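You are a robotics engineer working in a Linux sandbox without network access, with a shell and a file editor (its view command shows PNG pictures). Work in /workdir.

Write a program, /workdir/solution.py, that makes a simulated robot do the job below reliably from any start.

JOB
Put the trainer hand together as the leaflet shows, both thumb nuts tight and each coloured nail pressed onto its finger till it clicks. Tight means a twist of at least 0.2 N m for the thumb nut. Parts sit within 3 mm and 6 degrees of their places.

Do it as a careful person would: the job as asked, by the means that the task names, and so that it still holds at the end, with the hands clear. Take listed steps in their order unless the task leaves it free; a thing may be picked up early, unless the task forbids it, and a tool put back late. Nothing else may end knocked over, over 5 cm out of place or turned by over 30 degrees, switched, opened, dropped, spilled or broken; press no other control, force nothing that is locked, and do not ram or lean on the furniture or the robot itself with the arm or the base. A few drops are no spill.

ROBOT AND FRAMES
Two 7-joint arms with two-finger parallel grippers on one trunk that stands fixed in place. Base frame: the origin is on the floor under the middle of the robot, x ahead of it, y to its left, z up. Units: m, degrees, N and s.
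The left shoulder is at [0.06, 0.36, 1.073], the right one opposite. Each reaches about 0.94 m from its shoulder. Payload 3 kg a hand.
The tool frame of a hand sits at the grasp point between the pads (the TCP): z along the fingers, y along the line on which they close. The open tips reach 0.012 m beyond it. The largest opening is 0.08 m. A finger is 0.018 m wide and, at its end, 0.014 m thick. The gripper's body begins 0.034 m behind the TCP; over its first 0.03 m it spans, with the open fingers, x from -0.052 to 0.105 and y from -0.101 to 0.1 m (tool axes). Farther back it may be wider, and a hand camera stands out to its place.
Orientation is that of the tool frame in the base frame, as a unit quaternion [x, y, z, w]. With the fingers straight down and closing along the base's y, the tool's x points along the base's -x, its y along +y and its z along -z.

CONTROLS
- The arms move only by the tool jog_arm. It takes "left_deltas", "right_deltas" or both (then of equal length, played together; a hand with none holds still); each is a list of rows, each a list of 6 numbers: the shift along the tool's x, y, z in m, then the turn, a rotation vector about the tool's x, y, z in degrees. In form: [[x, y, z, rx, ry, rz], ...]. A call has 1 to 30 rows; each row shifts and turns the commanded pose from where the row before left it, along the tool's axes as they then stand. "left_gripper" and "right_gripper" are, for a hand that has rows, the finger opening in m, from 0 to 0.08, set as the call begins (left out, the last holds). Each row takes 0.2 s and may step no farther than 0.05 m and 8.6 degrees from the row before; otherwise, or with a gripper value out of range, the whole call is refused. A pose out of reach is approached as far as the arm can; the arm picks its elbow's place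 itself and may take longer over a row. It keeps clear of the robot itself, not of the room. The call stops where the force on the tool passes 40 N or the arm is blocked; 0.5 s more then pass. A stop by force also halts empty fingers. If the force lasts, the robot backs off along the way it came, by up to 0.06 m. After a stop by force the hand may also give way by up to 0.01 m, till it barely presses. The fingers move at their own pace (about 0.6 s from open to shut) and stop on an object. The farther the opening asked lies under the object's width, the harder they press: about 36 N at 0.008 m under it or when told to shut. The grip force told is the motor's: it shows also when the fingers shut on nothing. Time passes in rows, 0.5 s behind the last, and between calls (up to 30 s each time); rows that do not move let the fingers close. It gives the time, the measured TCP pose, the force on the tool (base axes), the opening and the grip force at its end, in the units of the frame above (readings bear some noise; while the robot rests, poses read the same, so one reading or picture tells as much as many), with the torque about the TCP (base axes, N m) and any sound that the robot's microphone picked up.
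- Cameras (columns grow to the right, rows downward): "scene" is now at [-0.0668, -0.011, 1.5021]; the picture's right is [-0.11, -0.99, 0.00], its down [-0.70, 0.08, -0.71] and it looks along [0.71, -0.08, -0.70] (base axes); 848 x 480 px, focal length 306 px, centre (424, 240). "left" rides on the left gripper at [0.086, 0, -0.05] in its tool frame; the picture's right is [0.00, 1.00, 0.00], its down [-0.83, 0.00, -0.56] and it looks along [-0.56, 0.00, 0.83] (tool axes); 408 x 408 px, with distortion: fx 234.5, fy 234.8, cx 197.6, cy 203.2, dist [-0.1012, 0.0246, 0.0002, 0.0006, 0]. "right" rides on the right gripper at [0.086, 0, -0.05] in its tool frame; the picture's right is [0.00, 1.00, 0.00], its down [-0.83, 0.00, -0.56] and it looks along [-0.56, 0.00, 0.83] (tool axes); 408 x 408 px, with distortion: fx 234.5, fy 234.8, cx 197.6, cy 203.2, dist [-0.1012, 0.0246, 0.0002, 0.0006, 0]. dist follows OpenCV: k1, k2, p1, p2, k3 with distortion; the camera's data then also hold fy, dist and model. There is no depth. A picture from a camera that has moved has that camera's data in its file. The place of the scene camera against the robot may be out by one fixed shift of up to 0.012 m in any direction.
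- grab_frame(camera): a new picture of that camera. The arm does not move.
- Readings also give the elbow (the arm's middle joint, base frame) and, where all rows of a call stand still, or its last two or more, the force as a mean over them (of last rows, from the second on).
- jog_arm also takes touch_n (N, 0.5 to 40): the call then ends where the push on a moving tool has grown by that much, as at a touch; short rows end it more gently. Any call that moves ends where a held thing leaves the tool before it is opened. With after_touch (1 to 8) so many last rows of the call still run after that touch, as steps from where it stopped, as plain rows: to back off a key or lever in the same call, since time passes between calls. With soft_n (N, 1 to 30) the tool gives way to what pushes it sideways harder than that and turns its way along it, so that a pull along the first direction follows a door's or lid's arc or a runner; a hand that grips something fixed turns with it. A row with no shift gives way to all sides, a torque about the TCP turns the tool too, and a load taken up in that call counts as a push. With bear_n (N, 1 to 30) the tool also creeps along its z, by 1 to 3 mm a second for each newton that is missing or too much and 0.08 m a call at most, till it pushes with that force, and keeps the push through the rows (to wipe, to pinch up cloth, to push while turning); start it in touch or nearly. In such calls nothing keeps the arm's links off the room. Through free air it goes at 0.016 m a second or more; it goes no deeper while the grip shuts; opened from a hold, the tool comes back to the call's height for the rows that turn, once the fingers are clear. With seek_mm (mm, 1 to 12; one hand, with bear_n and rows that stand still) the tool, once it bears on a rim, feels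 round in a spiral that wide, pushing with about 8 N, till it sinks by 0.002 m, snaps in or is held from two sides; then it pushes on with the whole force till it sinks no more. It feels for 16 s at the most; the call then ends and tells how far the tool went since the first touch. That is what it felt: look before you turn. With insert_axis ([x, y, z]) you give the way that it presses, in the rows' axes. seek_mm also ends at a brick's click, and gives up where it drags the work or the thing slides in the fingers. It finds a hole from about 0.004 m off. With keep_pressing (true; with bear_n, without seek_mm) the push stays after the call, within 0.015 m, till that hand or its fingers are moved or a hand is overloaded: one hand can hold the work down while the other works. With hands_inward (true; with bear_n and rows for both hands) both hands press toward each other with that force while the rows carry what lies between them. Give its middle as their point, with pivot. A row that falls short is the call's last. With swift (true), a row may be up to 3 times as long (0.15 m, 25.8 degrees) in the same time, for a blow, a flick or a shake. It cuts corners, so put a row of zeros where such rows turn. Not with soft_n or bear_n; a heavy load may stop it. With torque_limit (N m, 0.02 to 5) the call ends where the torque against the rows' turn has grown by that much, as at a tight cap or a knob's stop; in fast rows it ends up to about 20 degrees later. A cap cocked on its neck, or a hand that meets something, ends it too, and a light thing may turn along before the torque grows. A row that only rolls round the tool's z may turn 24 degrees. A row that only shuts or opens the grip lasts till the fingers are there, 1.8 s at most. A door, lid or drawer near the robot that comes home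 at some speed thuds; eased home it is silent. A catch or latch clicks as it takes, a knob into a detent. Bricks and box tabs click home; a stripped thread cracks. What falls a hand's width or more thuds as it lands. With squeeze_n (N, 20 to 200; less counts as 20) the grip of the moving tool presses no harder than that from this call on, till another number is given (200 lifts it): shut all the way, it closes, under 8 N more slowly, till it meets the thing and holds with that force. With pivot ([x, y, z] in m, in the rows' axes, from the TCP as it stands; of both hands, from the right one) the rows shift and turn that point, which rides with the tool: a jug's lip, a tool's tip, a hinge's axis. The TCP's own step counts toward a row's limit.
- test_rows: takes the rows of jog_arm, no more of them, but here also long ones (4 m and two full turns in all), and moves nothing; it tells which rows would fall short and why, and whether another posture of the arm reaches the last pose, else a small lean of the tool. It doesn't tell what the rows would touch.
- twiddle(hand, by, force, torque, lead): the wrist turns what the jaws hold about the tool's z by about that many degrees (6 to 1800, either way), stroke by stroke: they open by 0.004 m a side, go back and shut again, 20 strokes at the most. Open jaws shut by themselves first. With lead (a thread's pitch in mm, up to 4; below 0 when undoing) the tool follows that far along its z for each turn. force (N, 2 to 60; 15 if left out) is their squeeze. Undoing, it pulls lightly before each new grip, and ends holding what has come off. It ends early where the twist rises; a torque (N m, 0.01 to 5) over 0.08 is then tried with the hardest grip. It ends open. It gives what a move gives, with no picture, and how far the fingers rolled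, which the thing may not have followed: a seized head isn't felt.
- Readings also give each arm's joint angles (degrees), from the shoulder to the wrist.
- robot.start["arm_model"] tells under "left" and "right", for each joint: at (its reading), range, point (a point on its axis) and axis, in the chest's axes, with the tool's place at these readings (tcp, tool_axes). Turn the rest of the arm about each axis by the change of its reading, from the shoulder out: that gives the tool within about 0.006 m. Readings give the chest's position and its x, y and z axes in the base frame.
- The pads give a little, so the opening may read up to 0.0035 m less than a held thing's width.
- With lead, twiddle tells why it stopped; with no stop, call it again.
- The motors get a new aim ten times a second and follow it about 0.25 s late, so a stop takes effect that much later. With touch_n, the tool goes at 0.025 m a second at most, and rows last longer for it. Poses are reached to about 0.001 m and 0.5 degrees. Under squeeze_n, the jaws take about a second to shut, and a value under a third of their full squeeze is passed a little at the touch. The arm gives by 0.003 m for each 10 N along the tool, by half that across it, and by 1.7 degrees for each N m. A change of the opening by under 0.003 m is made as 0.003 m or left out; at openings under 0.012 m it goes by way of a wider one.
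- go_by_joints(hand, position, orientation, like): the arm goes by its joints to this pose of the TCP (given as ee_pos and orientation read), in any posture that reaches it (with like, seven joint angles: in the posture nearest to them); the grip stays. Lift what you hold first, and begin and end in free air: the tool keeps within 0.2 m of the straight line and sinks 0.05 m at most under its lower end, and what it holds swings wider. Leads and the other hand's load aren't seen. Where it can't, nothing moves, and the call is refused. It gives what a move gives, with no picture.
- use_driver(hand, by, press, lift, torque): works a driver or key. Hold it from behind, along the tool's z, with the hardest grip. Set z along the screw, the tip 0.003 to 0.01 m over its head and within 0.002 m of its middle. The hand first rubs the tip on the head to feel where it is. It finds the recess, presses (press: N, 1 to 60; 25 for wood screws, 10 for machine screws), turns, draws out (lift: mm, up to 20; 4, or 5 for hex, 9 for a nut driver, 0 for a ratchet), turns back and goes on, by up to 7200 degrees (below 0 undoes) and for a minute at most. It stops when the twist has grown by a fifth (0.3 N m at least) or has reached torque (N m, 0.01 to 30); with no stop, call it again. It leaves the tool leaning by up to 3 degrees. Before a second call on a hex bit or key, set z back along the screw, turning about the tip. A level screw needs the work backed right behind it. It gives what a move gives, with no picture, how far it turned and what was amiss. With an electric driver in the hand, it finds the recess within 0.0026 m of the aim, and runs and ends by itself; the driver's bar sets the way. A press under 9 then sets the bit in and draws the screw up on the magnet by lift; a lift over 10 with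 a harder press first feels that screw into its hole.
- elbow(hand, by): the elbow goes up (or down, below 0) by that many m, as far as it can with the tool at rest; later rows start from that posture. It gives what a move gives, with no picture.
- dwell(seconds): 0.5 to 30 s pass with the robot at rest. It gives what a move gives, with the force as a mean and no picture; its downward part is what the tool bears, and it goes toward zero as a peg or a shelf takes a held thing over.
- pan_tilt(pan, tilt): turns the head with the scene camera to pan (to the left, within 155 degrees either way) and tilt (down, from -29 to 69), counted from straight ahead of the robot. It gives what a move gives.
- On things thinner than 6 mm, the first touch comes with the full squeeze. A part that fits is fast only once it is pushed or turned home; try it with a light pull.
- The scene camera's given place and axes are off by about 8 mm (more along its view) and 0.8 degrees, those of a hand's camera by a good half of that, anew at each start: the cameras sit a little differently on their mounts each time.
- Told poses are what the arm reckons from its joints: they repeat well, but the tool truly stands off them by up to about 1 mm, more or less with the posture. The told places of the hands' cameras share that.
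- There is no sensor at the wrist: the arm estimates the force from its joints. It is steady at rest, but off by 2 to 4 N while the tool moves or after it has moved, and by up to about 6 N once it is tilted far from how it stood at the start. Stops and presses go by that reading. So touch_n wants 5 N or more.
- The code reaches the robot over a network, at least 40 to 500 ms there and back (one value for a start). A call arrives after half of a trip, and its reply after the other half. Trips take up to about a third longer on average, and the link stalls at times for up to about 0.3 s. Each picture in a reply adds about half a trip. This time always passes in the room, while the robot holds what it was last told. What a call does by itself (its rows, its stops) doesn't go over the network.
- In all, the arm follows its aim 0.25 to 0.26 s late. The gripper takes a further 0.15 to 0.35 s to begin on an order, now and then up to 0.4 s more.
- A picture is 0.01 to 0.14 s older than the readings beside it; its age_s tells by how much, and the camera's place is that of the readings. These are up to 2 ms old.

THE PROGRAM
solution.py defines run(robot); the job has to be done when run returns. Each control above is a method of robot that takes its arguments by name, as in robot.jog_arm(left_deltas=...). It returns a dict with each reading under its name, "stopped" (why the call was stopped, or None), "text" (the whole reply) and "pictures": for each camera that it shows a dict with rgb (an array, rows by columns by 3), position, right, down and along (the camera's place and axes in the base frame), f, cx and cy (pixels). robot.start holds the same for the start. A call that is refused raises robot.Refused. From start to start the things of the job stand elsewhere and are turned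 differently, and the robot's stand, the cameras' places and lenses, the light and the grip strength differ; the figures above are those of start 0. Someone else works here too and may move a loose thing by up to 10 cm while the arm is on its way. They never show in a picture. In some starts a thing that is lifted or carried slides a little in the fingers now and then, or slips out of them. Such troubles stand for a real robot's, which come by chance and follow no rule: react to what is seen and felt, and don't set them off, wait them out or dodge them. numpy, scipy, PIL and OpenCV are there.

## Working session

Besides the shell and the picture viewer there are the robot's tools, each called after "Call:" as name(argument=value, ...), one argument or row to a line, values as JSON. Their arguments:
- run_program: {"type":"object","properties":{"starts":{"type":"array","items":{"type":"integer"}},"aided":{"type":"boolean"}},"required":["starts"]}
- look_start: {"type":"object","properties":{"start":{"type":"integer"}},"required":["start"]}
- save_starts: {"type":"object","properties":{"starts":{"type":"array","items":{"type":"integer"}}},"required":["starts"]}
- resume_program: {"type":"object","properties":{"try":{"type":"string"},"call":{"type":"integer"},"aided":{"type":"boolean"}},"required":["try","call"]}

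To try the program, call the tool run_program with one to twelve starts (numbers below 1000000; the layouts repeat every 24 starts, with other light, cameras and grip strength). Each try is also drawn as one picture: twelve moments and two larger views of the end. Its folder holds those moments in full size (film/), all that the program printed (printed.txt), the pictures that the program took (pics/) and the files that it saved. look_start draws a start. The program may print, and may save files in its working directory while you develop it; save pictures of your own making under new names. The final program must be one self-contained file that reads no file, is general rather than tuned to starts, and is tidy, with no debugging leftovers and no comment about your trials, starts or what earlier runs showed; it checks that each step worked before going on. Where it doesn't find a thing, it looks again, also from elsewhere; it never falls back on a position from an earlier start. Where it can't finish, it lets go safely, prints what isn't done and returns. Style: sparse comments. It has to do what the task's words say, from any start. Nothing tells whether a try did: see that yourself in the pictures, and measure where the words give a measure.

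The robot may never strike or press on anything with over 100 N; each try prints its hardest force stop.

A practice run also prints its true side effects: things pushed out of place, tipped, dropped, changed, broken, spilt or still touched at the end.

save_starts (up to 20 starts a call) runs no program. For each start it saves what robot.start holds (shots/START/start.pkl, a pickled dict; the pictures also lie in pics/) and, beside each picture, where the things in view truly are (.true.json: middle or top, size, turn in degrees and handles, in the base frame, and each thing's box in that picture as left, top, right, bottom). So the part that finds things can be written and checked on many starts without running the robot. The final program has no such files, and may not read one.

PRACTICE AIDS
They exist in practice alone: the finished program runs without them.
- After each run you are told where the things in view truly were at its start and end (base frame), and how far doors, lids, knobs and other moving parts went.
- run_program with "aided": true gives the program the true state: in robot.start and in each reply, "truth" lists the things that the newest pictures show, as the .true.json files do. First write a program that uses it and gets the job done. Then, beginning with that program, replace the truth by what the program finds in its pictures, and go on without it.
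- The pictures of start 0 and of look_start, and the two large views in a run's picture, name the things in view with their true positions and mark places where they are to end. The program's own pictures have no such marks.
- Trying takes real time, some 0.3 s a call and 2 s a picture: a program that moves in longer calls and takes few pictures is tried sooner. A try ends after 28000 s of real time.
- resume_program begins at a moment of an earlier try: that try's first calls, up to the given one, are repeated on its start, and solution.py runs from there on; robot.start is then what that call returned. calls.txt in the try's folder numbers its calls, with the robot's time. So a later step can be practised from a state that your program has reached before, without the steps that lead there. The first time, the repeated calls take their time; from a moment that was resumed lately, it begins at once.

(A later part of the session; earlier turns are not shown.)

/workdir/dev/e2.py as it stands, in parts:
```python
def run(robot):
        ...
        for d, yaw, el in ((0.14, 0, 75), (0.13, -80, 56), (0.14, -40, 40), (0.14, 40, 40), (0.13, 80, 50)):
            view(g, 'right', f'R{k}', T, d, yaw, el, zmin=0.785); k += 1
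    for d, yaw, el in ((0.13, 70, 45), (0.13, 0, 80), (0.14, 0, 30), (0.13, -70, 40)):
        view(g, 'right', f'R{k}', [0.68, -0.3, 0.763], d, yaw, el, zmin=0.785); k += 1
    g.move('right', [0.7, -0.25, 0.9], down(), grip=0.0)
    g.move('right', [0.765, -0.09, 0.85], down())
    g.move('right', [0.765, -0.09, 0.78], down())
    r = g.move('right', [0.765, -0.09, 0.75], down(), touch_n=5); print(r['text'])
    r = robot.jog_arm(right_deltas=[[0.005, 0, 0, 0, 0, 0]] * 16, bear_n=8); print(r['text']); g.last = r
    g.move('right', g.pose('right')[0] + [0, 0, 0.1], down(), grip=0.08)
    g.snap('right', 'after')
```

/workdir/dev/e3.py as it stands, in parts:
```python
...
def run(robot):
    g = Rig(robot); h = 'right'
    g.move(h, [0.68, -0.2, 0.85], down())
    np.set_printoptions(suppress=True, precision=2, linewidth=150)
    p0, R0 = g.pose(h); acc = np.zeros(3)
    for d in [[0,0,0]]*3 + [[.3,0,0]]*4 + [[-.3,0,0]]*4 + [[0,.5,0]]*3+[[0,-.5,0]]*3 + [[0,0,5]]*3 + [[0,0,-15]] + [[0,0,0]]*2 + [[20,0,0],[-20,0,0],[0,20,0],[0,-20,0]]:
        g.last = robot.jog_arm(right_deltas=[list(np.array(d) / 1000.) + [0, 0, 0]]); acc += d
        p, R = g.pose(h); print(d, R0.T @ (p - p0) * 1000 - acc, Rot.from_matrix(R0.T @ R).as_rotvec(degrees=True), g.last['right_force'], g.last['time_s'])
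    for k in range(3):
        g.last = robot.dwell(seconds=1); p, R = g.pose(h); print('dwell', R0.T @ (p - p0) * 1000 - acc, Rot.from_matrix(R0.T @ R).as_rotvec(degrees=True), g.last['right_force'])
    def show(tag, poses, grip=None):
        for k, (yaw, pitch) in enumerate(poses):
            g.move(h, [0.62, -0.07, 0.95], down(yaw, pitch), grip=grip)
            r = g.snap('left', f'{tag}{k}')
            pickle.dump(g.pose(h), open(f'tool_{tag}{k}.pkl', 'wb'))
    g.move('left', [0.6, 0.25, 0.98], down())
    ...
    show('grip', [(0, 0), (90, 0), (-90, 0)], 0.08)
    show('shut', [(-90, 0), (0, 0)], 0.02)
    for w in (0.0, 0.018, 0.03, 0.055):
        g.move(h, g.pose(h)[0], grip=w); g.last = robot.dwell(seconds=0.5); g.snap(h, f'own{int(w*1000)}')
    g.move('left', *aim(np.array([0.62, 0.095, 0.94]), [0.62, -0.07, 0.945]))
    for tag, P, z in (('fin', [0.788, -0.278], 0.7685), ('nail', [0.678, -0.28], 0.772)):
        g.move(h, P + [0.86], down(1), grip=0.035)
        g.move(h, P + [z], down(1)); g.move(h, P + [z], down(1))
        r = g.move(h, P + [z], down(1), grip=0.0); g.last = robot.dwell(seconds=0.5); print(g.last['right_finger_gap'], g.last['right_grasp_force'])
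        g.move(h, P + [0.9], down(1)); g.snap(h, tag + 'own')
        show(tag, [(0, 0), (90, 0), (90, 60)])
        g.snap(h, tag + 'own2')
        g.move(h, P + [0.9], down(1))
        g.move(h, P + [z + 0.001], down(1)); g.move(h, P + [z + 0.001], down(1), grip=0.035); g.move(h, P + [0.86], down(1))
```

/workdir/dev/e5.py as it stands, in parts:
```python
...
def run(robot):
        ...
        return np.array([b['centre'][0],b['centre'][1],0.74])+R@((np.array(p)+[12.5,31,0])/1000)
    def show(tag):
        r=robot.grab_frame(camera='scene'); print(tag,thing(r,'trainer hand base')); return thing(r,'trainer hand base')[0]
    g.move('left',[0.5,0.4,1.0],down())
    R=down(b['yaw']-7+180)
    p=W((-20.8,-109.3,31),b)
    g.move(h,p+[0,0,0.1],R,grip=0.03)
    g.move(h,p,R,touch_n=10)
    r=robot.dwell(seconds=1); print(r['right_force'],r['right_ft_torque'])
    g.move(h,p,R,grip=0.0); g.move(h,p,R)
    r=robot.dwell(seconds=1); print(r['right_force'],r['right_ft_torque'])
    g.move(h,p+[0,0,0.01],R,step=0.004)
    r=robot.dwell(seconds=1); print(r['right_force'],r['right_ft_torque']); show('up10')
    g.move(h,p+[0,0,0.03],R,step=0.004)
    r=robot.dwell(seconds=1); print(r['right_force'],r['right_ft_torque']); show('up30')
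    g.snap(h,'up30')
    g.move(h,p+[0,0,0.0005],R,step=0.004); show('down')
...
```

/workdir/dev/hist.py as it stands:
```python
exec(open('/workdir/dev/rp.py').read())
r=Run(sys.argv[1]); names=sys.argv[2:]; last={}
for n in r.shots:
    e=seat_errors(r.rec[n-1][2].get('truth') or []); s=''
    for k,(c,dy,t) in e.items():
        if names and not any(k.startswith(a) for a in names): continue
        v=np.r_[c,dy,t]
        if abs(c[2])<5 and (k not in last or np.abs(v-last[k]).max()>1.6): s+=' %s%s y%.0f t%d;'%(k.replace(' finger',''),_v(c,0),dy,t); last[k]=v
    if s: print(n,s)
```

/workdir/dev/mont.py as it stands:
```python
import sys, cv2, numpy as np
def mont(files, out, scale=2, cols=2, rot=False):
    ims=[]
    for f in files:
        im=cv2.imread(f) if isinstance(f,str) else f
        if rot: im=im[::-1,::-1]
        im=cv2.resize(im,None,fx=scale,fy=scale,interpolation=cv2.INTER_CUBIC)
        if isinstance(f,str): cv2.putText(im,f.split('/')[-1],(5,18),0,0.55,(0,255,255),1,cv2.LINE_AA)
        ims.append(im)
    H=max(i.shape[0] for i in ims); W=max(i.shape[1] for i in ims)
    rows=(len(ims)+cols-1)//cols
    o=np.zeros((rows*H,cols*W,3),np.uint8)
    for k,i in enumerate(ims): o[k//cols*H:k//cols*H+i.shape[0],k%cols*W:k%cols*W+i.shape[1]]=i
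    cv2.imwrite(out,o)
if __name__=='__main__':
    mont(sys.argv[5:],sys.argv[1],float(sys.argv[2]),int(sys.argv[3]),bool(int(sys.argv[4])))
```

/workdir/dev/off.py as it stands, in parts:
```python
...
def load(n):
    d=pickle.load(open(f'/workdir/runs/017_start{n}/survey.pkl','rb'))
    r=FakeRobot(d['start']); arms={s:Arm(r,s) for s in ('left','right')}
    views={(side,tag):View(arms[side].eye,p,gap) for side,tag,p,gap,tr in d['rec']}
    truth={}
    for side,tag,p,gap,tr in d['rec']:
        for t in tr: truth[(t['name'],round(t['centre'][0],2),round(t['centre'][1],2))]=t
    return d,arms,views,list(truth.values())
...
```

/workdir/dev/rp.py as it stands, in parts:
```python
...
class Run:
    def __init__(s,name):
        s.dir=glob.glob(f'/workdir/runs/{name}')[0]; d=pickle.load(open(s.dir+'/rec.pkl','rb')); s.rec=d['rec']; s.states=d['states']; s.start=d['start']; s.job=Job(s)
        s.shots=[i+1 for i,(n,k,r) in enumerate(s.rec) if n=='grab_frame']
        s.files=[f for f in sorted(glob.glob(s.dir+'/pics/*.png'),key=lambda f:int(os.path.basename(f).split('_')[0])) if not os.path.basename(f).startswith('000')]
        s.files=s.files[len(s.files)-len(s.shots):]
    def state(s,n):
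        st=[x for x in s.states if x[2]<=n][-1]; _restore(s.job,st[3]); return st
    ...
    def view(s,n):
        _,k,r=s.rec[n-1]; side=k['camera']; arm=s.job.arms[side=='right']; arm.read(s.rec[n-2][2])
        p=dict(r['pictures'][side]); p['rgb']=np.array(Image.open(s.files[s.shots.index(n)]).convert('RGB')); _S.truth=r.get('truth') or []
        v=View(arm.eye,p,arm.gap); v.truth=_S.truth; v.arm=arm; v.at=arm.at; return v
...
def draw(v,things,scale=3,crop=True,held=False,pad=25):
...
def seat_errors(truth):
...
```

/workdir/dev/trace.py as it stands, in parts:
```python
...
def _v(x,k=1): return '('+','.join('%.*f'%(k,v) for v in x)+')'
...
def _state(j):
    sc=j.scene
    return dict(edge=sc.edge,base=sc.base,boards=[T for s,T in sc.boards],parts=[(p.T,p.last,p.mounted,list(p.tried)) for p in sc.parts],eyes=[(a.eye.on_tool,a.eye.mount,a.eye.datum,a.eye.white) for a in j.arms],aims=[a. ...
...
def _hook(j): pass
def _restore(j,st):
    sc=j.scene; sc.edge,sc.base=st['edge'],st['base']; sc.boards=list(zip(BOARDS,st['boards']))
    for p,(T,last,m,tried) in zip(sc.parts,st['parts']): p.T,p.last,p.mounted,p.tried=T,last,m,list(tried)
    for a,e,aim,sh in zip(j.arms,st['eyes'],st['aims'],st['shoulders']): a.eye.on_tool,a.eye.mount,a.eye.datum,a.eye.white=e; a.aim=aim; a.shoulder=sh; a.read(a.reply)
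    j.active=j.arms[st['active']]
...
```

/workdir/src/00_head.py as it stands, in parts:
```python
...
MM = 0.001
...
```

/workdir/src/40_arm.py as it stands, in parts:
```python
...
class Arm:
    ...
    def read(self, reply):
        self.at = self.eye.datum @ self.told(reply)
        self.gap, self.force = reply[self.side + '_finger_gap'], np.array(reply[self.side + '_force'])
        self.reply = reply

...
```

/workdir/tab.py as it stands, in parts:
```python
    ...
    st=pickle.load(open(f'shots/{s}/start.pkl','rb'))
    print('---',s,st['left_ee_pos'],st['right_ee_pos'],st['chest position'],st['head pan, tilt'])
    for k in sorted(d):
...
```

View /workdir/tmp/m.png

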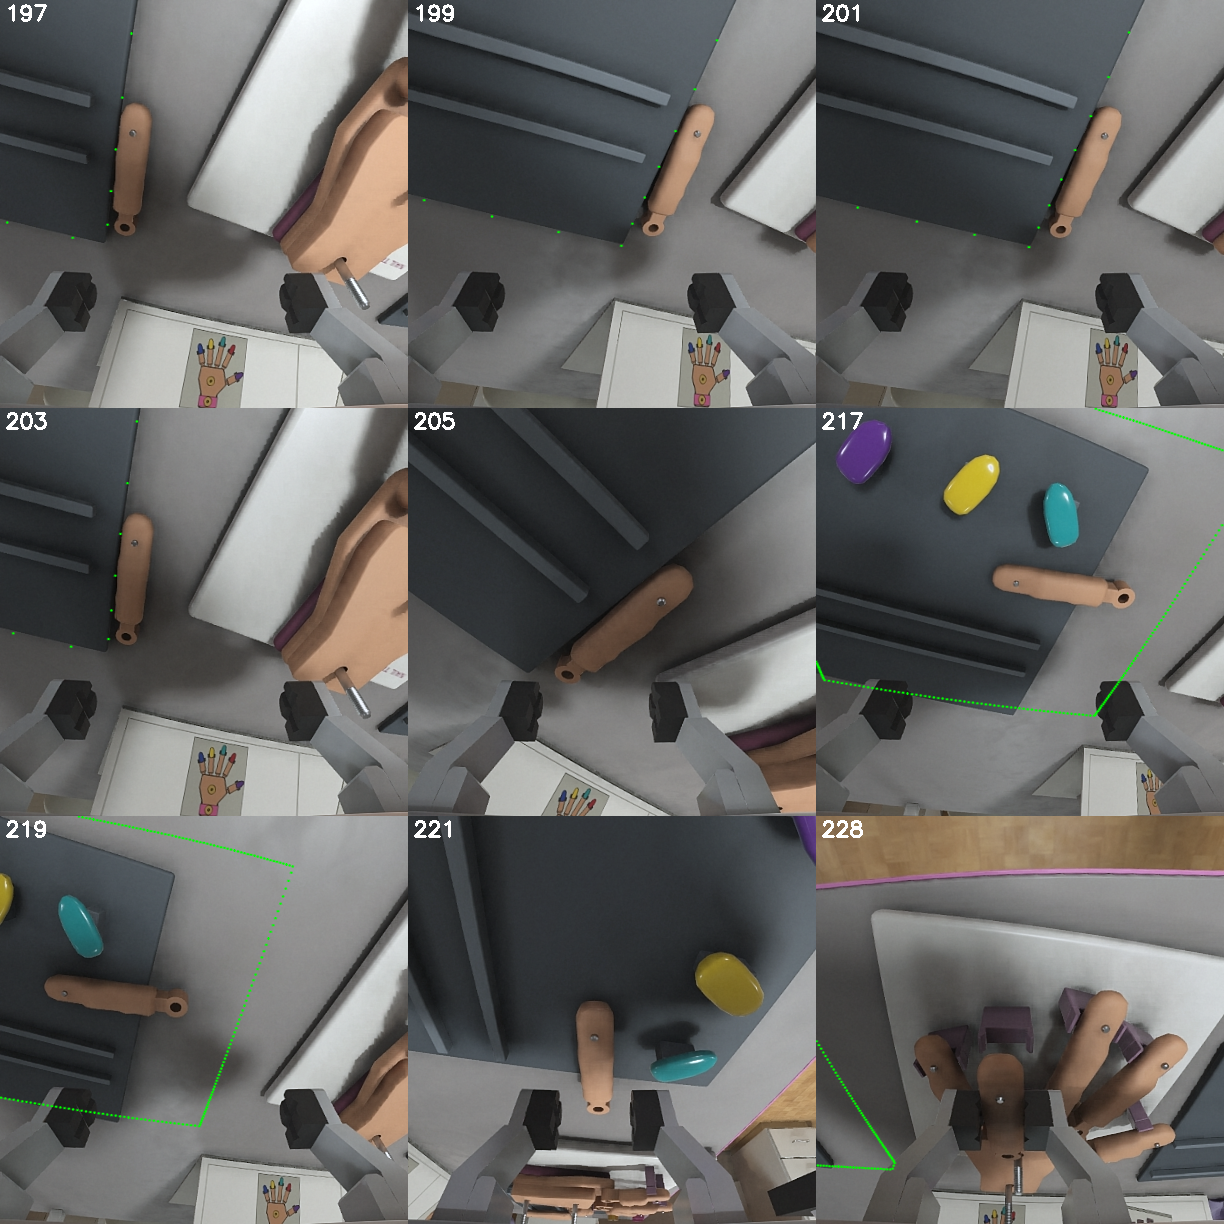

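```bash
cd /workdir && for s in 13 17 19; do echo "=== $s"; grep -v "track_base True\|grasp\| mount [a-z ]*$\|calibrate\|feel_table\|bring" runs/020_start$s/trace.txt | cut -c1-150 | awk '/inspect/ && /seat\([01]\.[0-9],-?[01]\.[0-9],[012]\./{next} {print}' | grep -v "thread True\|look_in_hand score0.[6-9]" | head -60; done
```

```text
=== 13
  36    88   ~ jog_arm {'touch_n': 6} row 9 (right hand): touch  F (1,1,-1) z13.0 gap0.0 []
  40    97   ~ jog_arm {'touch_n': 6} row 9 (left hand): touch  F (-0,-0,1) z12.9 gap0.0 []
  41    98 survey edge (0.001,0.556) missing [] shift (-65,-5,0)
  58   126 draw_base_near rest (0,0,0)
  63   136  inspect cushion True score0.95 n451 area5086 err(0.2,-0.7,-0.1) yaw-0.3 tilt 0/0 at(830,217,760) gap0.04
  67   140   pick cushion l G(0,35,15) lean8/8 open12 room7.4 c2.6
  73   150   place lift12.0 lean7 play6 c9.4
  88   171  inspect palm True score0.87 n528 area7853 err(0.7,-0.0,-0.6) yaw-0.3 tilt 0/0 at(829,306,765) gap0.50
  88   171   pick palm l G(0,50,16) lean15/15 open12 room2.5 c1.4
  94   181   place lift4.0 lean15 play6 c4.4
  97   186    look_in_hand score0.57 n143 moved(0.3,0.3,0.7)(-0.1,-0.3,0.4) err(1.4,-0.7,-0.4) yaw0.0 tilt 0/0
 111   208  inspect thumb True score0.83 n356 area1274 err(-0.0,0.8,-0.6) yaw-0.1 tilt 1/0 at(810,-309,761) gap0.40
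 115   213   pick thumb r G(32,0,14) lean1/0 open12 room7.8 c1.6
 121   226   place lift2.0 lean3 play6 c2.8
 136   246  inspect little finger True score0.86 n344 area1084 err(0.2,0.7,-0.2) yaw-0.1 tilt 1/0 at(809,-259,761) gap0.40
 136   246   pick little finger r G(31,0,12) lean1/0 open12 room6.3 c0.4
 142   255   place lift2.0 lean3 play6 c0.9
 157   272  inspect middle finger True score0.88 n425 area1634 err(-0.5,0.6,-1.2) yaw-0.1 tilt 1/0 at(810,-209,761) gap0.42
 157   272   pick middle finger r G(46,0,16) lean1/0 open12 room9.6 c0.7
 163   281   place lift2.0 lean3 play6 c1.5
 178   300  inspect index finger True score0.76 n402 area1370 err(-0.1,0.1,-0.3) yaw0.0 tilt 2/0 at(851,-126,754) gap0.38
 178   300   pick index finger r G(14,-1,16) lean24/24 open4 room0.5 c13.4 unsquare
 184   312   put_down index finger r G(14,-1,16) lean24/24 open4 room0.5 c13.4 unsquare
 189   327   put_down at(610,-150,747)
 193   330  inspect index finger True score0.87 n412 area1384 err(-0.2,0.7,-1.6) yaw0.1 tilt 2/0 at(610,-150,746) gap0.44
 193   330   pick index finger r G(47,0,18) lean8/8 open12 room2.9 c2.5
 199   340   place lift3.5 lean1 play6 c4.2
 214   359  inspect ring finger True score0.87 n405 area1423 err(0.3,1.4,-1.2) yaw-0.0 tilt 1/0 at(652,-314,746) gap0.42
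 214   359 mount !! Lost the jaws cannot get at the ring finger
 218   363  inspect ring finger True score0.86 n404 area1432 err(0.4,1.1,-0.9) yaw-0.2 tilt 1/0 at(652,-314,747) gap0.39
 218   363 mount !! Lost the jaws cannot get at the ring finger
 222   367  inspect ring finger True score0.88 n404 area1421 err(0.3,1.2,-1.0) yaw-0.1 tilt 1/0 at(652,-314,746) gap0.42
 222   367 mount !! Lost the jaws cannot get at the ring finger
=== 17
  36    87   ~ jog_arm {'touch_n': 6} row 10 (right hand): touch  F (-1,0,1) z12.4 gap0.0 []
  40    96   ~ jog_arm {'touch_n': 6} row 8 (left hand): touch  F (-0,0,-0) z12.5 gap0.0 []
  41    96 survey edge (-0.000,0.556) missing [] shift (-85,-70,0)
  57   121 draw_base_near rest (0,0,0)
  61   125  inspect cushion True score0.91 n446 area5168 err(0.5,1.0,-0.0) yaw0.4 tilt 0/0 at(834,287,760) gap0.04
  61   125   pick cushion l G(0,34,16) lean8/8 open12 room7.6 c4.4
  67   133   place lift12.0 lean8 play6 c10.0
  83   160  inspect palm True score0.78 n523 area7921 err(-0.1,1.1,-0.2) yaw0.4 tilt 0/0 at(820,375,765) gap0.42
  83   160   pick palm l G(0,51,16) lean8/8 open12 room2.9 c1.0
  89   168   place lift4.0 lean8 play6 c3.7
 106   199  inspect thumb True score0.81 n399 area1244 err(-0.6,-0.5,0.0) yaw0.0 tilt 32/32 at(782,-250,758) gap0.17
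 106   199 mount !! Lost the jaws cannot get at the thumb
 110   204  inspect little finger True score0.90 n354 area1184 err(-0.1,-0.4,-0.7) yaw-0.2 tilt 1/0 at(652,-281,747) gap0.46
 110   204   pick little finger r G(38,1,18) lean9/8 open12 room0.4 c10.3 unsquare
 116   215   put_down little finger r G(38,1,18) lean9/8 open12 room0.4 c10.3 unsquare
 121   225   put_down at(630,175,747)
 127   235  inspect little finger True score0.88 n353 area1178 err(-0.1,-0.1,-0.6) yaw0.1 tilt 1/0 at(630,176,747) gap0.36
 127   235   pick little finger l G(31,0,16) lean1/0 open12 room3.1 c0.5
 133   246   place lift2.0 lean3 play6 c1.3
 138   253     ~ jog_arm {'touch_n': 7} row 5 (left hand): touch  F (0,-0,1) z60.8 gap16.8 []
 140   260     ~ jog_arm {'bear_n': 8} row 2 (left hand): it sank and bears again, or is held from two sides  F (0,-0,1) z50.6 gap16.8 [[-0.0016, -0.0
 152   278  inspect middle finger True score0.90 n466 area1672 err(-0.1,0.0,0.3) yaw0.6 tilt 7/7 at(770,-156,760) gap0.31
 156   282   pick middle finger r G(46,0,16) lean7/0 open12 room3.3 c0.8
 162   290   place lift2.0 lean3 play6 c1.5
 177   307  inspect index finger True score0.91 n386 area1421 err(-0.2,-0.3,-0.7) yaw-0.3 tilt 1/0 at(813,-317,762) gap0.52
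 177   307   pick index finger r G(47,0,18) lean8/8 open12 room4.6 c2.8
 183   316   place lift3.5 lean0 play6 c4.4
 188   325     ~ jog_arm {'touch_n': 7} row 4 (right hand): touch  F (0,-1,0) z68.9 gap16.4 []
 190   330     ~ jog_arm {'bear_n': 8} row 2 (right hand): it sank and bears again, or is held from two sides  F (-1,0,2) z52.0 gap16.4 [[0.0, 0.0002,
 197   339  inspect index finger True score0.89 n329 area1157 err(-0.4,-0.1,0.3) yaw0.3 tilt 2/0 seat(2.5,-0.1,3.6)
 197   339   pick index finger r G(48,-3,16) lean24/22 open4 room1.4 c15.6 unsquare
 203   347   put_down index finger r G(48,-3,16) lean24/22 open4 room1.4 c15.6 unsquare
 208   364   put_down at(610,-150,747)
 212   367  inspect index finger True score0.89 n412 area1374 err(-0.1,-1.2,-1.4) yaw0.3 tilt 0/0 at(611,-152,746) gap0.33
 212   367   pick index finger r G(54,0,17) lean7/8 open12 room3.0 c2.4
 218   376   place lift3.5 lean0 play6 c4.1
 220   378    ~ jog_arm {} row 3 (right hand): the held thing left the tool  F (-2,-1,0) z92.7 gap0.0 []
 220   378   place !! Trouble the part slipped out of the grip
 220   378  recover 
 229   386  inspect index finger True score0.87 n413 area1406 err(-0.2,-0.4,-1.1) yaw0.5 tilt 0/0 at(616,-146,746) gap0.33
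 229   386   pick index finger r G(47,0,18) lean7/8 open12 room4.4 c2.6
 235   395   place lift3.5 lean0 play6 c4.3
 240   402     ~ jog_arm {'touch_n': 7} row 4 (right hand): touch  F (-1,0,2) z66.2 gap16.6 []
 242   406     ~ jog_arm {'bear_n': 8} row 2 (right hand): it sank and bears again, or is held from two sides  F (-2,1,2) z51.4 gap16.6 [[0.0012, -0.0
 249   414  inspect index finger True score0.86 n332 area1146 err(0.1,-1.7,0.8) yaw0.2 tilt 3/0 seat(2.1,0.3,3.8)
 253   418  inspect ring finger True score0.87 n314 area1046 err(-0.1,-0.8,0.2) yaw0.5 tilt 8/7 at(914,-218,753) gap0.49
 253   418   pick ring finger r G(27,0,14) lean30/38 open12 room5.8 c6.5
 259   432   put_down ring finger r G(27,0,14) lean30/38 open12 room5.8 c6.5
 264   450   put_down at(610,-150,747)
 268   453  inspect ring finger True score0.89 n412 area1438 err(0.0,-0.9,-1.1) yaw0.7 tilt 2/0 at(610,-151,746) gap0.44
 273   462   pick ring finger l G(54,0,17) lean8/8 open12 room2.6 c2.6
 279   471   place lift3.5 lean0 play6 c4.1
 287   483     ~ jog_arm {'touch_n': 7} row 4 (left hand): touch  F (-1,-0,-1) z67.4 gap16.6 []
 292   506   place !! Trouble the left arm did not get there: it fell short
 292   506  recover 
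 297   510   track_base False score0.39 n1691 err(0.2,0.1,0.4) yaw-0.3 tilt 0/0
 297   510  inspect ring finger True score0.86 n333 area1086 err(0.2,-0.1,-0.4) yaw0.6 tilt 1/0 seat(2.9,-0.9,2.3)
 297   510   pick ring finger l G(66,2,16) lean19/18 open36 room0.3 c22.5 unsquare
 304   521   pick !! Trouble the jaws shut badly on the ring finger
 304   521  recover 
=== 19
  36    85   ~ jog_arm {'touch_n': 6} row 8 (right hand): touch  F (0,0,1) z12.7 gap0.0 []
  40    93   ~ jog_arm {'touch_n': 6} row 7 (left hand): touch  F (-0,-0,-1) z13.1 gap0.0 []
  41    93 survey edge (-0.001,0.557) missing [] shift (-60,-25,0)
  58   114 draw_base_near rest (0,0,0)
  62   117  inspect cushion True score0.95 n449 area5183 err(0.7,1.0,-0.0) yaw-0.1 tilt 0/0 at(831,169,760) gap0.04
  62   117   pick cushion l G(0,35,16) lean8/8 open12 room9.0 c5.1
  68   129   place lift12.0 lean7 play6 c10.6
  71   133    look_in_hand score0.53 n252 moved(0.0,-0.0,0.0)(0.0,0.0,0.0) err(0.6,1.2,1.0) yaw0.1 tilt 0/0
  73   137     ~ jog_arm {'touch_n': 7} row 9 (left hand): touch  F (0,2,-2) z76.3 gap52.6 []
  75   142     ~ jog_arm {'bear_n': 8} row 2 (left hand): it sank and bears again, or is held from two sides  F (0,-1,-1) z31.4 gap52.6 [[-0.0006, 0.0
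  87   154  inspect palm True score0.86 n531 area7871 err(0.9,1.8,-0.6) yaw-0.1 tilt 0/0 at(829,258,765) gap0.47
  87   154   pick palm l G(0,49,17) lean15/15 open12 room3.7 c2.9
  93   166   place lift4.0 lean15 play6 c5.1
 110   191  inspect thumb True score0.87 n353 area1304 err(0.9,-0.6,-0.4) yaw0.2 tilt 1/0 at(806,-345,761) gap0.42
 114   196   pick thumb r G(32,0,16) lean1/0 open12 room9.5 c0.6
 120   205   place lift2.0 lean3 play6 c1.0
 135   220  inspect little finger True score0.85 n331 area1026 err(0.6,-0.2,-0.1) yaw0.2 tilt 6/7 at(849,-250,758) gap0.33
 135   220   pick little finger r G(33,0,14) lean10/15 open12 room3.3 c0.6
 141   229   place lift2.0 lean12 play6 c3.2
 147   236    look_in_hand score0.57 n57 moved(-2.0,0.0,-1.2)(-0.0,0.4,0.1) err(-1.0,2.6,0.3) yaw0.4 tilt 8/13
 150   238    look_in_hand score0.58 n56 moved(-0.6,0.0,-0.4)(-0.0,-0.0,0.0) err(-1.3,3.4,-1.1) yaw0.4 tilt 8/13
 152   240     ~ jog_arm {'touch_n': 7} row 4 (right hand): touch  F (-0,-1,0) z64.8 gap16.8 []
 154   255     ~ jog_arm {'bear_n': 8} row 2 (right hand): it sank and bears again, or is held from two sides  F (1,2,2) z50.1 gap16.8 [[-0.0033, -0.0
 166   267  inspect middle finger True score0.89 n413 area1684 err(0.7,0.2,-0.4) yaw-179.6 tilt 179/180 at(627,-396,747) gap0.35
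 166   267   pick middle finger r G(46,0,-1) lean1/180 open12 room2.1 c1.1
 168   272   pick !! Trouble the middle finger has moved
 168   272  recover 
 173   278  inspect middle finger False score0.00 n442 area-1788 true (572,-458,747)t180
 181   286  inspect middle finger True score0.90 n410 area1713 err(0.5,-0.2,-0.5) yaw179.9 tilt 179/180 at(572,-458,747) gap0.38
 181   286   pick middle finger r G(45,0,-2) lean7/172 open12 room2.7 c1.5
 187   296   hand_over 
 190   304    look_in_hand score0.56 n143 moved(-0.2,0.4,-1.0)(-0.3,-0.4,-0.2) err(-0.8,-0.9,-1.6) yaw134.2 tilt 90/90
 195   317   hand_over middle finger l G(67,0,14) lean-1/0 open-18 room0.0 c2.9
 195   317   put_down middle finger l G(67,0,14) lean-1/0 open-18 room0.0 c2.9
 201   334   put_down at(590,-75,747)
 207   342  inspect middle finger True score0.88 n439 area1672 err(0.6,0.5,-1.5) yaw0.4 tilt 2/0 at(591,-75,746) gap0.39
 207   342   pick middle finger r G(46,0,18) lean2/0 open12 room3.3 c1.0
 213   350   place lift2.0 lean3 play6 c1.3
 228   365  inspect index finger True score0.88 n362 area1264 err(1.1,0.2,-0.7) yaw-0.0 tilt 8/8 at(838,-402,760) gap0.45
 228   365   pick index finger r G(58,0,16) lean7/15 open12 room4.1 c5.9
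 234   377   place lift3.5 lean23 play6 c9.3
 249   395  inspect ring finger True score0.88 n394 area1428 err(0.4,0.6,-1.1) yaw0.2 tilt 1/0 at(797,-194,761) gap0.45
 249   395   pick ring finger r G(54,0,17) lean8/8 open12 room4.0 c2.7
 255   404   place lift3.5 lean1 play6 c4.0
 266   418  inspect ring finger True score0.87 n314 area1068 err(0.7,-0.1,-0.2) yaw0.6 tilt 8/7 seat(2.5,8.8,8.3)
 266   418 mount !! Lost the jaws cannot get at the ring finger
 270   421  inspect ring finger True score0.88 n308 area1073 err(0.7,-0.2,-0.3) yaw0.6 tilt 8/7 seat(2.5,8.7,8.3)
 270   421 mount !! Lost the jaws cannot get at the ring finger
 274   424  inspect ring finger True score0.88 n307 area1077 err(1.0,-0.3,-0.5) yaw0.5 tilt 8/7 seat(2.5,8.4,8.2)
 274   424 mount !! Lost the jaws cannot get at the ring finger
```

```bash
cd /workdir && python3 dev/hist.py 020_start17 index ring little middle; echo; python3 dev/hist.py 020_start2 | tail -22; echo;  grep -n "nail\|press_on\|bear_n': \(27\|30\)\|touch_n': 6" runs/020_start2/trace.txt | cut -c1-230 | tail -52 | grep -v "mount\|pick"
```

```text
145  little(-1,-2,-0) y-1 t0;
171  middle(-1,-2,-0) y0 t0;
195  little(-0,0,-0) y-4 t0; middle(-0,0,-0) y-1 t0; index(0,-0,-0) y-3 t0;
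295  little(-2,-0,-0) y3 t0; middle(-3,-4,5) y-4 t11; index(-1,-2,-0) y1 t0; ring(-1,-1,-0) y1 t0;
307  middle(-3,-2,-0) y0 t0;

98  cushion(-0,2,0) y0 t0;
120  palm(-1,2,0) y0 t0;
146  thumb(0,-1,-0) y-0 t0;
167  little(-1,1,-0) y0 t0;
188  middle(-1,-0,-0) y-0 t0;
212  index(-1,-1,-0) y-1 t0;
280  ring(-1,-0,-0) y0 t0;
307  back(-1,2,1) y0 t0;
329  cuff(-1,1,1) y0 t0;
353  palm(-1,0,0) y0 t0;
364  front nut(-1,1,1) y0 t0;
397  rear nut(-0,0,1) y0 t0;
424  thumb(-0,0,-0) y2 t0; purple nail(0,1,0) y-0 t0;
447  blue nail(0,0,0) y0 t0;
469  middle(-1,-0,-0) y2 t0; teal nail(0,1,0) y-1 t0;
491  red nail(1,-2,0) y-1 t0;
501  index(0,-1,3) y0 t4;
508  index(-1,-1,-0) y0 t0;
515  index(1,1,-0) y2 t0; red nail(2,1,0) y-1 t0;
537  palm(0,1,0) y-2 t0; little(0,-1,-0) y1 t0; ring(-0,-3,2) y5 t2; red nail(0,1,0) y-1 t0; yellow nail(-0,-0,3) y-1 t2;
552  little(-1,-0,-0) y3 t0; index(-2,-1,-0) y2 t0;
559  thumb(-1,-2,-0) y4 t0; ring(-2,-3,1) y6 t0; purple nail(-0,-0,0) y2 t0; yellow nail(-1,-0,0) y2 t0;

3:  36    95   ~ jog_arm {'touch_n': 6} row 9 (right hand): touch  F (-1,-0,2) z13.6 gap0.0 []
6:  40   104   ~ jog_arm {'touch_n': 6} row 8 (left hand): touch  F (0,-0,1) z12.3 gap0.0 []
168: 404  1019  inspect purple nail True score0.94 n117 area305 err(-0.1,-0.3,0.8) yaw-0.0 tilt 1/0 at(701,-310,763) gap0.27
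175: 419  1048     ~ jog_arm {'touch_n': 6} row 5 (right hand): touch  F (0,-1,1) z60.7 gap14.9 []
176: 420  1057     ~ jog_arm {'bear_n': 27} row 2 (right hand): it sank and bears again, or is held from two sides HEARD snap F (-0,-2,2) z59.5 gap14.9 [[-0.0016, -0.0013, -0.0012]]
177: 420  1057    press_on True off(-0.4,-0.5,0.6)
179: 426  1065  inspect purple nail True score0.90 n121 area250 err(-0.4,0.5,1.0) yaw1.0 tilt 1/0 seat(1.3,1.0,1.8)
181: 430  1072  inspect blue nail True score0.95 n116 area310 err(-0.1,-0.2,0.9) yaw-0.1 tilt 1/0 at(701,-360,764) gap0.27
187: 441  1090     ~ jog_arm {'touch_n': 6} row 3 (right hand): touch  F (0,-0,0) z62.7 gap14.9 []
188: 442  1093     ~ jog_arm {'bear_n': 27} row 2 (right hand): it sank and bears again, or is held from two sides HEARD snap F (0,-1,2) z58.3 gap14.9 [[-0.0018, -0.0017, -0.0042]]
189: 443  1094    press_on True off(-1.7,-1.5,-0.1)
191: 449  1100  inspect blue nail True score0.91 n118 area244 err(-0.9,-0.2,1.3) yaw-0.1 tilt 1/0 seat(0.6,1.1,1.2)
193: 453  1104  inspect teal nail True score0.94 n116 area348 err(0.1,0.1,0.7) yaw0.1 tilt 1/0 at(701,-210,763) gap0.27
199: 464  1121     ~ jog_arm {'touch_n': 6} row 3 (right hand): touch  F (-0,-0,0) z63.6 gap14.9 []
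200: 465  1128     ~ jog_arm {'bear_n': 27} row 2 (right hand): it sank and bears again, or is held from two sides HEARD snap F (-0,-0,-0) z57.7 gap14.9 [[-0.0021, -0.0013, -0.0058]]
201: 465  1128    press_on True off(-1.1,-0.6,-1.6)
203: 471  1134  inspect teal nail True score0.93 n120 area297 err(-0.6,-0.2,0.7) yaw0.6 tilt 0/0 seat(1.4,0.9,0.5)
205: 475  1140  inspect red nail True score0.96 n117 area317 err(-0.1,0.0,1.0) yaw-0.1 tilt 1/0 at(701,-410,764) gap0.27
211: 486  1159     ~ jog_arm {'touch_n': 6} row 5 (right hand): touch  F (0,0,1) z62.7 gap14.9 []
212: 487  1170     ~ jog_arm {'bear_n': 27} row 2 (right hand): it sank and bears again, or is held from two sides HEARD snap F (-0,-2,3) z56.9 gap14.9 [[-0.0016, 0.0017, -0.0059]]
213: 487  1170    press_on True off(-0.8,2.3,-2.1)
215: 493  1177  inspect red nail True score0.91 n120 area299 err(0.1,0.2,0.4) yaw0.9 tilt 2/0 seat(2.5,0.6,1.6)
221: 503  1194     ~ jog_arm {'touch_n': 6} row 5 (right hand): touch  F (-4,-1,-0) z63.1 gap14.9 []
222: 504  1198     ~ jog_arm {'bear_n': 27} row 2 (right hand): it sank and bears again, or is held from two sides  F (-4,0,2) z56.7 gap14.9 [[-0.0007, -0.0005, -0.0049]]
223: 505  1198    press_on False off(-0.3,0.1,-0.7)
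226: 511  1211     ~ jog_arm {'bear_n': 30} row 2 (right hand): it sank and bears again, or is held from two sides HEARD snap F (0,-0,2) z56.1 gap14.9 [[-0.0024, -0.0023, -0.0011]]
227: 511  1211    press_on True off(-2.2,-2.0,-2.9)
229: 517  1220  inspect red nail True score0.89 n122 area297 err(0.1,0.4,0.5) yaw1.3 tilt 2/0 seat(1.0,0.9,1.7)
231: 521  1225  inspect yellow nail True score0.97 n117 area338 err(-1.2,0.3,1.0) yaw-0.2 tilt 0/0 at(701,-260,764) gap0.27
237: 532  1242     ~ jog_arm {'touch_n': 6} row 5 (right hand): touch  F (-2,-1,1) z61.7 gap14.9 []
238: 533  1251     ~ jog_arm {'bear_n': 27} row 2 (right hand): it sank and bears again, or is held from two sides HEARD snap F (-3,-0,2) z59.8 gap14.9 [[-0.0005, -0.0009, -0.0013]]
239: 533  1251    press_on True off(-0.4,-1.6,0.9)
241: 539  1257  inspect yellow nail True score0.94 n120 area310 err(-0.9,-0.6,1.0) yaw0.6 tilt 1/2 seat(0.5,4.1,1.4)
249: 554  1284     ~ jog_arm {'touch_n': 6} row 3 (left hand): touch  F (-1,0,-0) z62.1 gap14.9 []
250: 555  1290     ~ jog_arm {'bear_n': 27} row 2 (left hand): it sank and bears again, or is held from two sides HEARD snap F (-3,3,2) z55.3 gap15.0 [[-0.0016, 0.0015, -0.0057]]
251: 555  1290    press_on True off(-1.0,2.2,-3.2)
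253: 561  1299  inspect yellow nail True score0.91 n122 area306 err(-0.4,-0.2,1.3) yaw0.1 tilt 2/0 seat(1.0,1.3,2.2)
```

```bash
cd /workdir && cat > /tmp/a.py <<'E'
exec(open('/workdir/dev/rp.py').read())
r=Run('020_start2')
ims=[]
for n in [s for s in r.shots if 465<=s<=562]:
    e=seat_errors(r.rec[n-1][2].get('truth') or [])
    print(n,[(k[:6],_v(e[k][0],0),round(e[k][1]),e[k][2]) for k in ('palm','back','ring finger','yellow nail','middle finger') if k in e])
for n in [515,517,530,537,539,559]:
    n=min(r.shots,key=lambda s:abs(s-n))
    r.state(n); v=r.view(n); sc=r.job.scene
    im=draw(v,[],scale=2,crop=False); cv2.putText(im,str(n),(5,20),0,.7,(255,255,255),2); ims.append(im[100:700,100:700])
mont(ims,'/workdir/tmp/m.png',1,3)
for i in range(527,537):
    nm,k,rep=r.rec[i-1]
    if nm!='grab_frame': print(i,nm,len(k.get('right_deltas',[])),k.get('right_gripper'),_v(np.array(rep['right_ee_pos'])/MM),_v(rep['right_force'],0),_v(rep['right_ft_torque'],2),'%.1f'%(rep['right_finger_gap']/MM),rep.get('heard'))
E
python3 /tmp/a.py
```

```text
469 [('palm', '(0,0,0)', -1, 0), ('back', '(0,1,1)', 0, 0), ('ring f', '(-1,-1,-0)', 0, 0), ('middle', '(-1,-0,-0)', 2, 0)]
471 [('palm', '(0,0,0)', -1, 0), ('back', '(0,1,1)', 0, 0), ('ring f', '(-1,-1,-0)', 0, 0), ('middle', '(-1,-0,-0)', 2, 0)]
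473 [('palm', '(0,0,0)', -1, 0), ('back', '(0,1,1)', 0, 0), ('ring f', '(-1,-1,-0)', 0, 0), ('middle', '(-1,-0,-0)', 2, 0)]
475 [('palm', '(0,0,0)', -1, 0), ('back', '(0,1,1)', 0, 0), ('ring f', '(-1,-1,-0)', 0, 0), ('middle', '(-1,-0,-0)', 2, 0)]
477 [('palm', '(0,0,0)', -1, 0), ('back', '(0,1,1)', 0, 0), ('ring f', '(-1,-1,-0)', 0, 0), ('middle', '(-1,-0,-0)', 2, 0)]
484 [('palm', '(0,0,0)', -1, 0), ('back', '(0,1,1)', 0, 0), ('ring f', '(-1,-1,-0)', 0, 0), ('middle', '(-1,-0,-0)', 2, 0)]
491 [('palm', '(0,0,0)', -1, 0), ('back', '(0,1,1)', 0, 0), ('ring f', '(-1,-1,-0)', 0, 0), ('middle', '(-1,-0,-0)', 2, 0)]
493 [('palm', '(0,0,0)', -1, 0), ('back', '(0,1,1)', 0, 0), ('ring f', '(-1,-1,-0)', 0, 0), ('middle', '(-1,-0,-0)', 2, 0)]
495 [('palm', '(0,0,0)', -1, 0), ('back', '(0,1,1)', 0, 0), ('ring f', '(-1,-1,-0)', 0, 0), ('middle', '(-1,-0,-0)', 2, 0)]
501 [('palm', '(-1,0,0)', 0, 0), ('back', '(-1,1,1)', 0, 0), ('ring f', '(-1,-1,-0)', 1, 0), ('middle', '(-1,-0,-0)', 2, 0)]
508 [('palm', '(-1,0,0)', 0, 0), ('back', '(-1,1,1)', 0, 0), ('ring f', '(-1,-1,-0)', 1, 0), ('middle', '(-1,1,-0)', 2, 0)]
515 [('palm', '(-1,0,0)', 0, 0), ('back', '(-1,1,1)', 0, 0), ('ring f', '(-1,-1,-0)', 1, 0), ('middle', '(-1,1,-0)', 2, 0)]
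517 [('palm', '(-1,0,0)', 0, 0), ('back', '(-1,1,1)', 0, 0), ('ring f', '(-1,-1,-0)', 1, 0), ('middle', '(-1,1,-0)', 2, 0)]
519 [('palm', '(-1,0,0)', 0, 0), ('back', '(-1,1,1)', 0, 0), ('ring f', '(-1,-1,-0)', 1, 0), ('middle', '(-1,1,-0)', 2, 0)]
521 [('palm', '(-1,0,0)', 0, 0), ('back', '(-1,1,1)', 0, 0), ('ring f', '(-1,-1,-0)', 1, 0), ('middle', '(-1,1,-0)', 2, 0)]
523 [('palm', '(-1,0,0)', 0, 0), ('back', '(-1,1,1)', 0, 0), ('ring f', '(-1,-1,-0)', 1, 0), ('middle', '(-1,1,-0)', 2, 0)]
530 [('palm', '(-1,0,0)', 0, 0), ('back', '(-1,1,1)', 0, 0), ('ring f', '(-1,-1,-0)', 1, 0), ('yellow', '(-0,1,7)', 1, 0), ('middle', '(-1,1,-0)', 2, 0)]
537 [('palm', '(0,1,0)', -2, 0), ('back', '(0,1,1)', -1, 0), ('ring f', '(-0,-3,2)', 5, 2), ('yellow', '(-0,-0,3)', -1, 2), ('middle', '(-1,-0,-0)', 1, 0)]
539 [('palm', '(0,1,0)', -2, 0), ('back', '(0,1,1)', -1, 0), ('ring f', '(-0,-3,2)', 5, 2), ('yellow', '(-0,-0,3)', -1, 2), ('middle', '(-1,-0,-0)', 1, 0)]
542 [('palm', '(0,1,0)', -2, 0), ('back', '(0,1,1)', -1, 0), ('ring f', '(-0,-3,2)', 5, 2), ('yellow', '(-0,-0,3)', -1, 2), ('middle', '(-1,-0,-0)', 1, 0)]
544 [('palm', '(0,1,0)', -2, 0), ('back', '(0,1,1)', -1, 0), ('ring f', '(-0,-3,2)', 5, 2), ('yellow', '(-0,-0,3)', -1, 2), ('middle', '(-1,-0,-0)', 1, 0)]
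546 [('palm', '(0,1,0)', -2, 0), ('back', '(0,1,1)', -1, 0), ('ring f', '(-0,-3,2)', 5, 2), ('yellow', '(-0,-0,3)', -1, 2), ('middle', '(-1,-0,-0)', 1, 0)]
552 [('palm', '(0,1,0)', -1, 0), ('back', '(0,2,1)', -1, 0), ('ring f', '(-1,-2,1)', 6, 1), ('yellow', '(-2,1,8)', 1, 3), ('middle', '(-2,-1,-0)', 2, 0)]
559 [('palm', '(0,2,0)', -1, 0), ('back', '(-1,2,1)', -1, 0), ('ring f', '(-2,-3,1)', 6, 0), ('yellow', '(-1,-0,0)', 2, 0), ('middle', '(-2,0,-0)', 1, 0)]
561 [('palm', '(0,2,0)', -1, 0), ('back', '(-1,2,1)', -1, 0), ('ring f', '(-2,-3,1)', 6, 0), ('yellow', '(-1,-0,0)', 1, 0), ('middle', '(-2,0,-0)', 1, 0)]
527 jog_arm 4 None (703.8,-260.3,790.1) (-0,0,-1) (-0.02,-0.07,0.17) 14.9 None
528 jog_arm 2 None (703.4,-260.4,825.7) (-1,1,-1) (-0.15,-0.15,0.16) 14.9 None
529 jog_arm 12 None (603.2,-7.5,807.7) (-2,-0,0) (-0.08,-0.21,0.28) 14.9 None
531 jog_arm 1 None (603.1,-7.8,806.4) (-2,-0,0) (-0.08,-0.21,0.29) 14.9 None
532 jog_arm 5 None (602.9,-9.0,801.7) (-2,-1,1) (0.01,-0.09,0.27) 14.9 None
533 jog_arm 2 None (602.7,-9.3,799.8) (-3,-0,2) (-0.07,-0.21,0.22) 14.9 snap
534 jog_arm 1 0.0212 (602.6,-9.3,799.7) (-2,1,-1) (-0.02,-0.22,0.19) 20.8 None
535 jog_arm 2 None (602.7,-10.4,824.5) (-1,0,-1) (0.10,-0.19,0.15) 20.8 None
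536 jog_arm 4 0.08 (641.6,-20.8,849.5) (-2,-0,-1) (0.05,-0.33,0.03) 80.0 None
```

View /workdir/tmp/m.png

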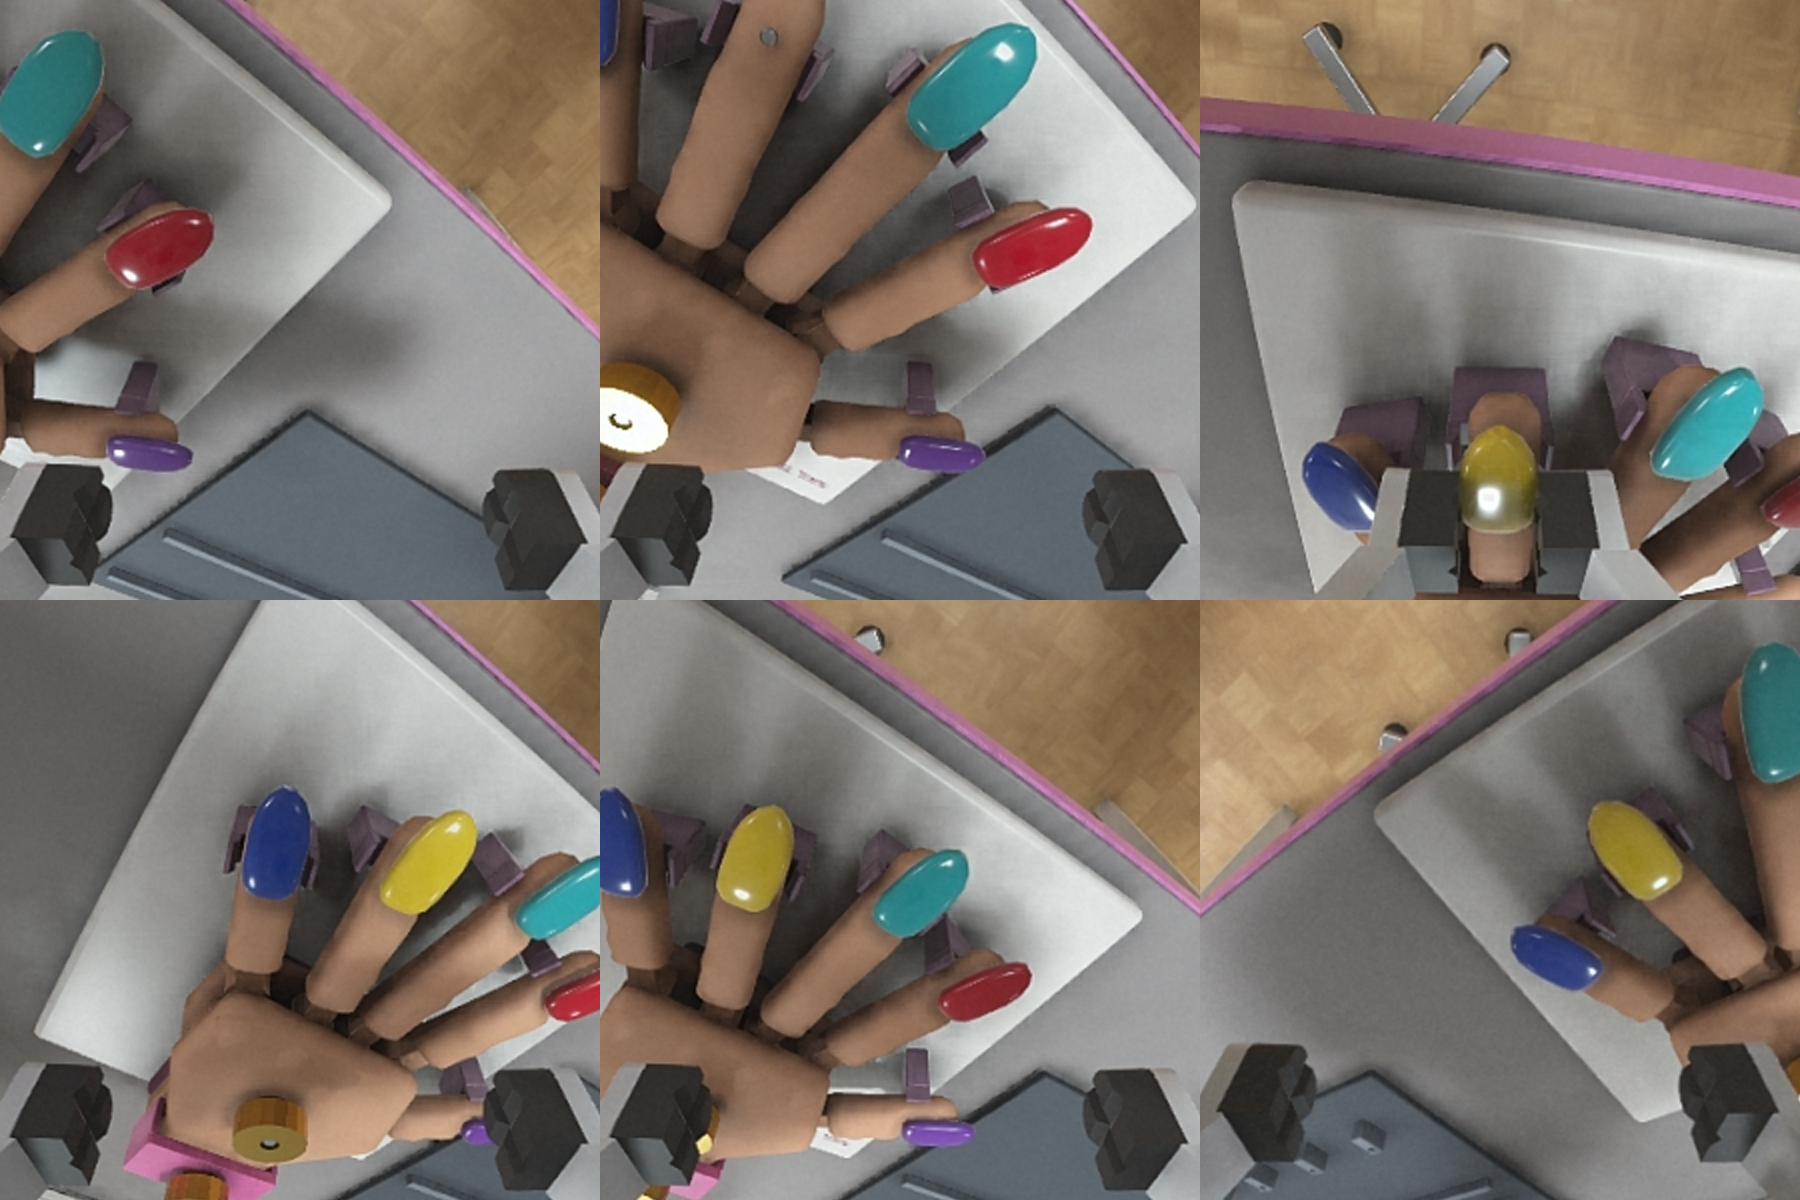

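```bash
cd /workdir
grep -n "mount purple\|mount front\|mount back" runs/020_start2/trace.txt; sed -n '396,402p' runs/020_start2/calls.txt; cat mk.sh
cat > dev/res.py <<'E'
# usage: python3 dev/res.py RUN CALL  -> dev/_state.py (restores the job's state at that call)
import pickle,sys,base64,zlib
d=pickle.load(open(f'/workdir/runs/{sys.argv[1]}/rec.pkl','rb')); n=int(sys.argv[2])
st=[x for x in d['states'] if x[2]<=n][-1]; print(st[:3])
open('/workdir/dev/_state.py','w').write(f"import base64,zlib\n_ST=_pk.loads(zlib.decompress(base64.b64decode({base64.b64encode(zlib.compress(pickle.dumps(st[3])))!r})))\ndef _hook(j): _restore(j,_ST)\nJob.survey=lambda j:None\nJob.draw_base_near=lambda j:None\n")
E
python3 dev/res.py 020_start2 399
```

```text
111: 282   501 mount back
132: 331   580 mount front nut
167: 399  1010 mount purple nail
396 1007.7 s jog_arm
397 1008.0 s grab_frame
398 1010.2 s jog_arm
399 1010.5 s grab_frame
400 1015.4 s jog_arm
401 1017.6 s jog_arm
402 1017.9 s grab_frame
#!/bin/bash
# mk.sh [dev files...] : build solution.py
cd /workdir; cat src/*.py "$@" > solution.py; python3 -m py_compile solution.py && wc -l solution.py
('inspect', 'purple nail', 399)
```

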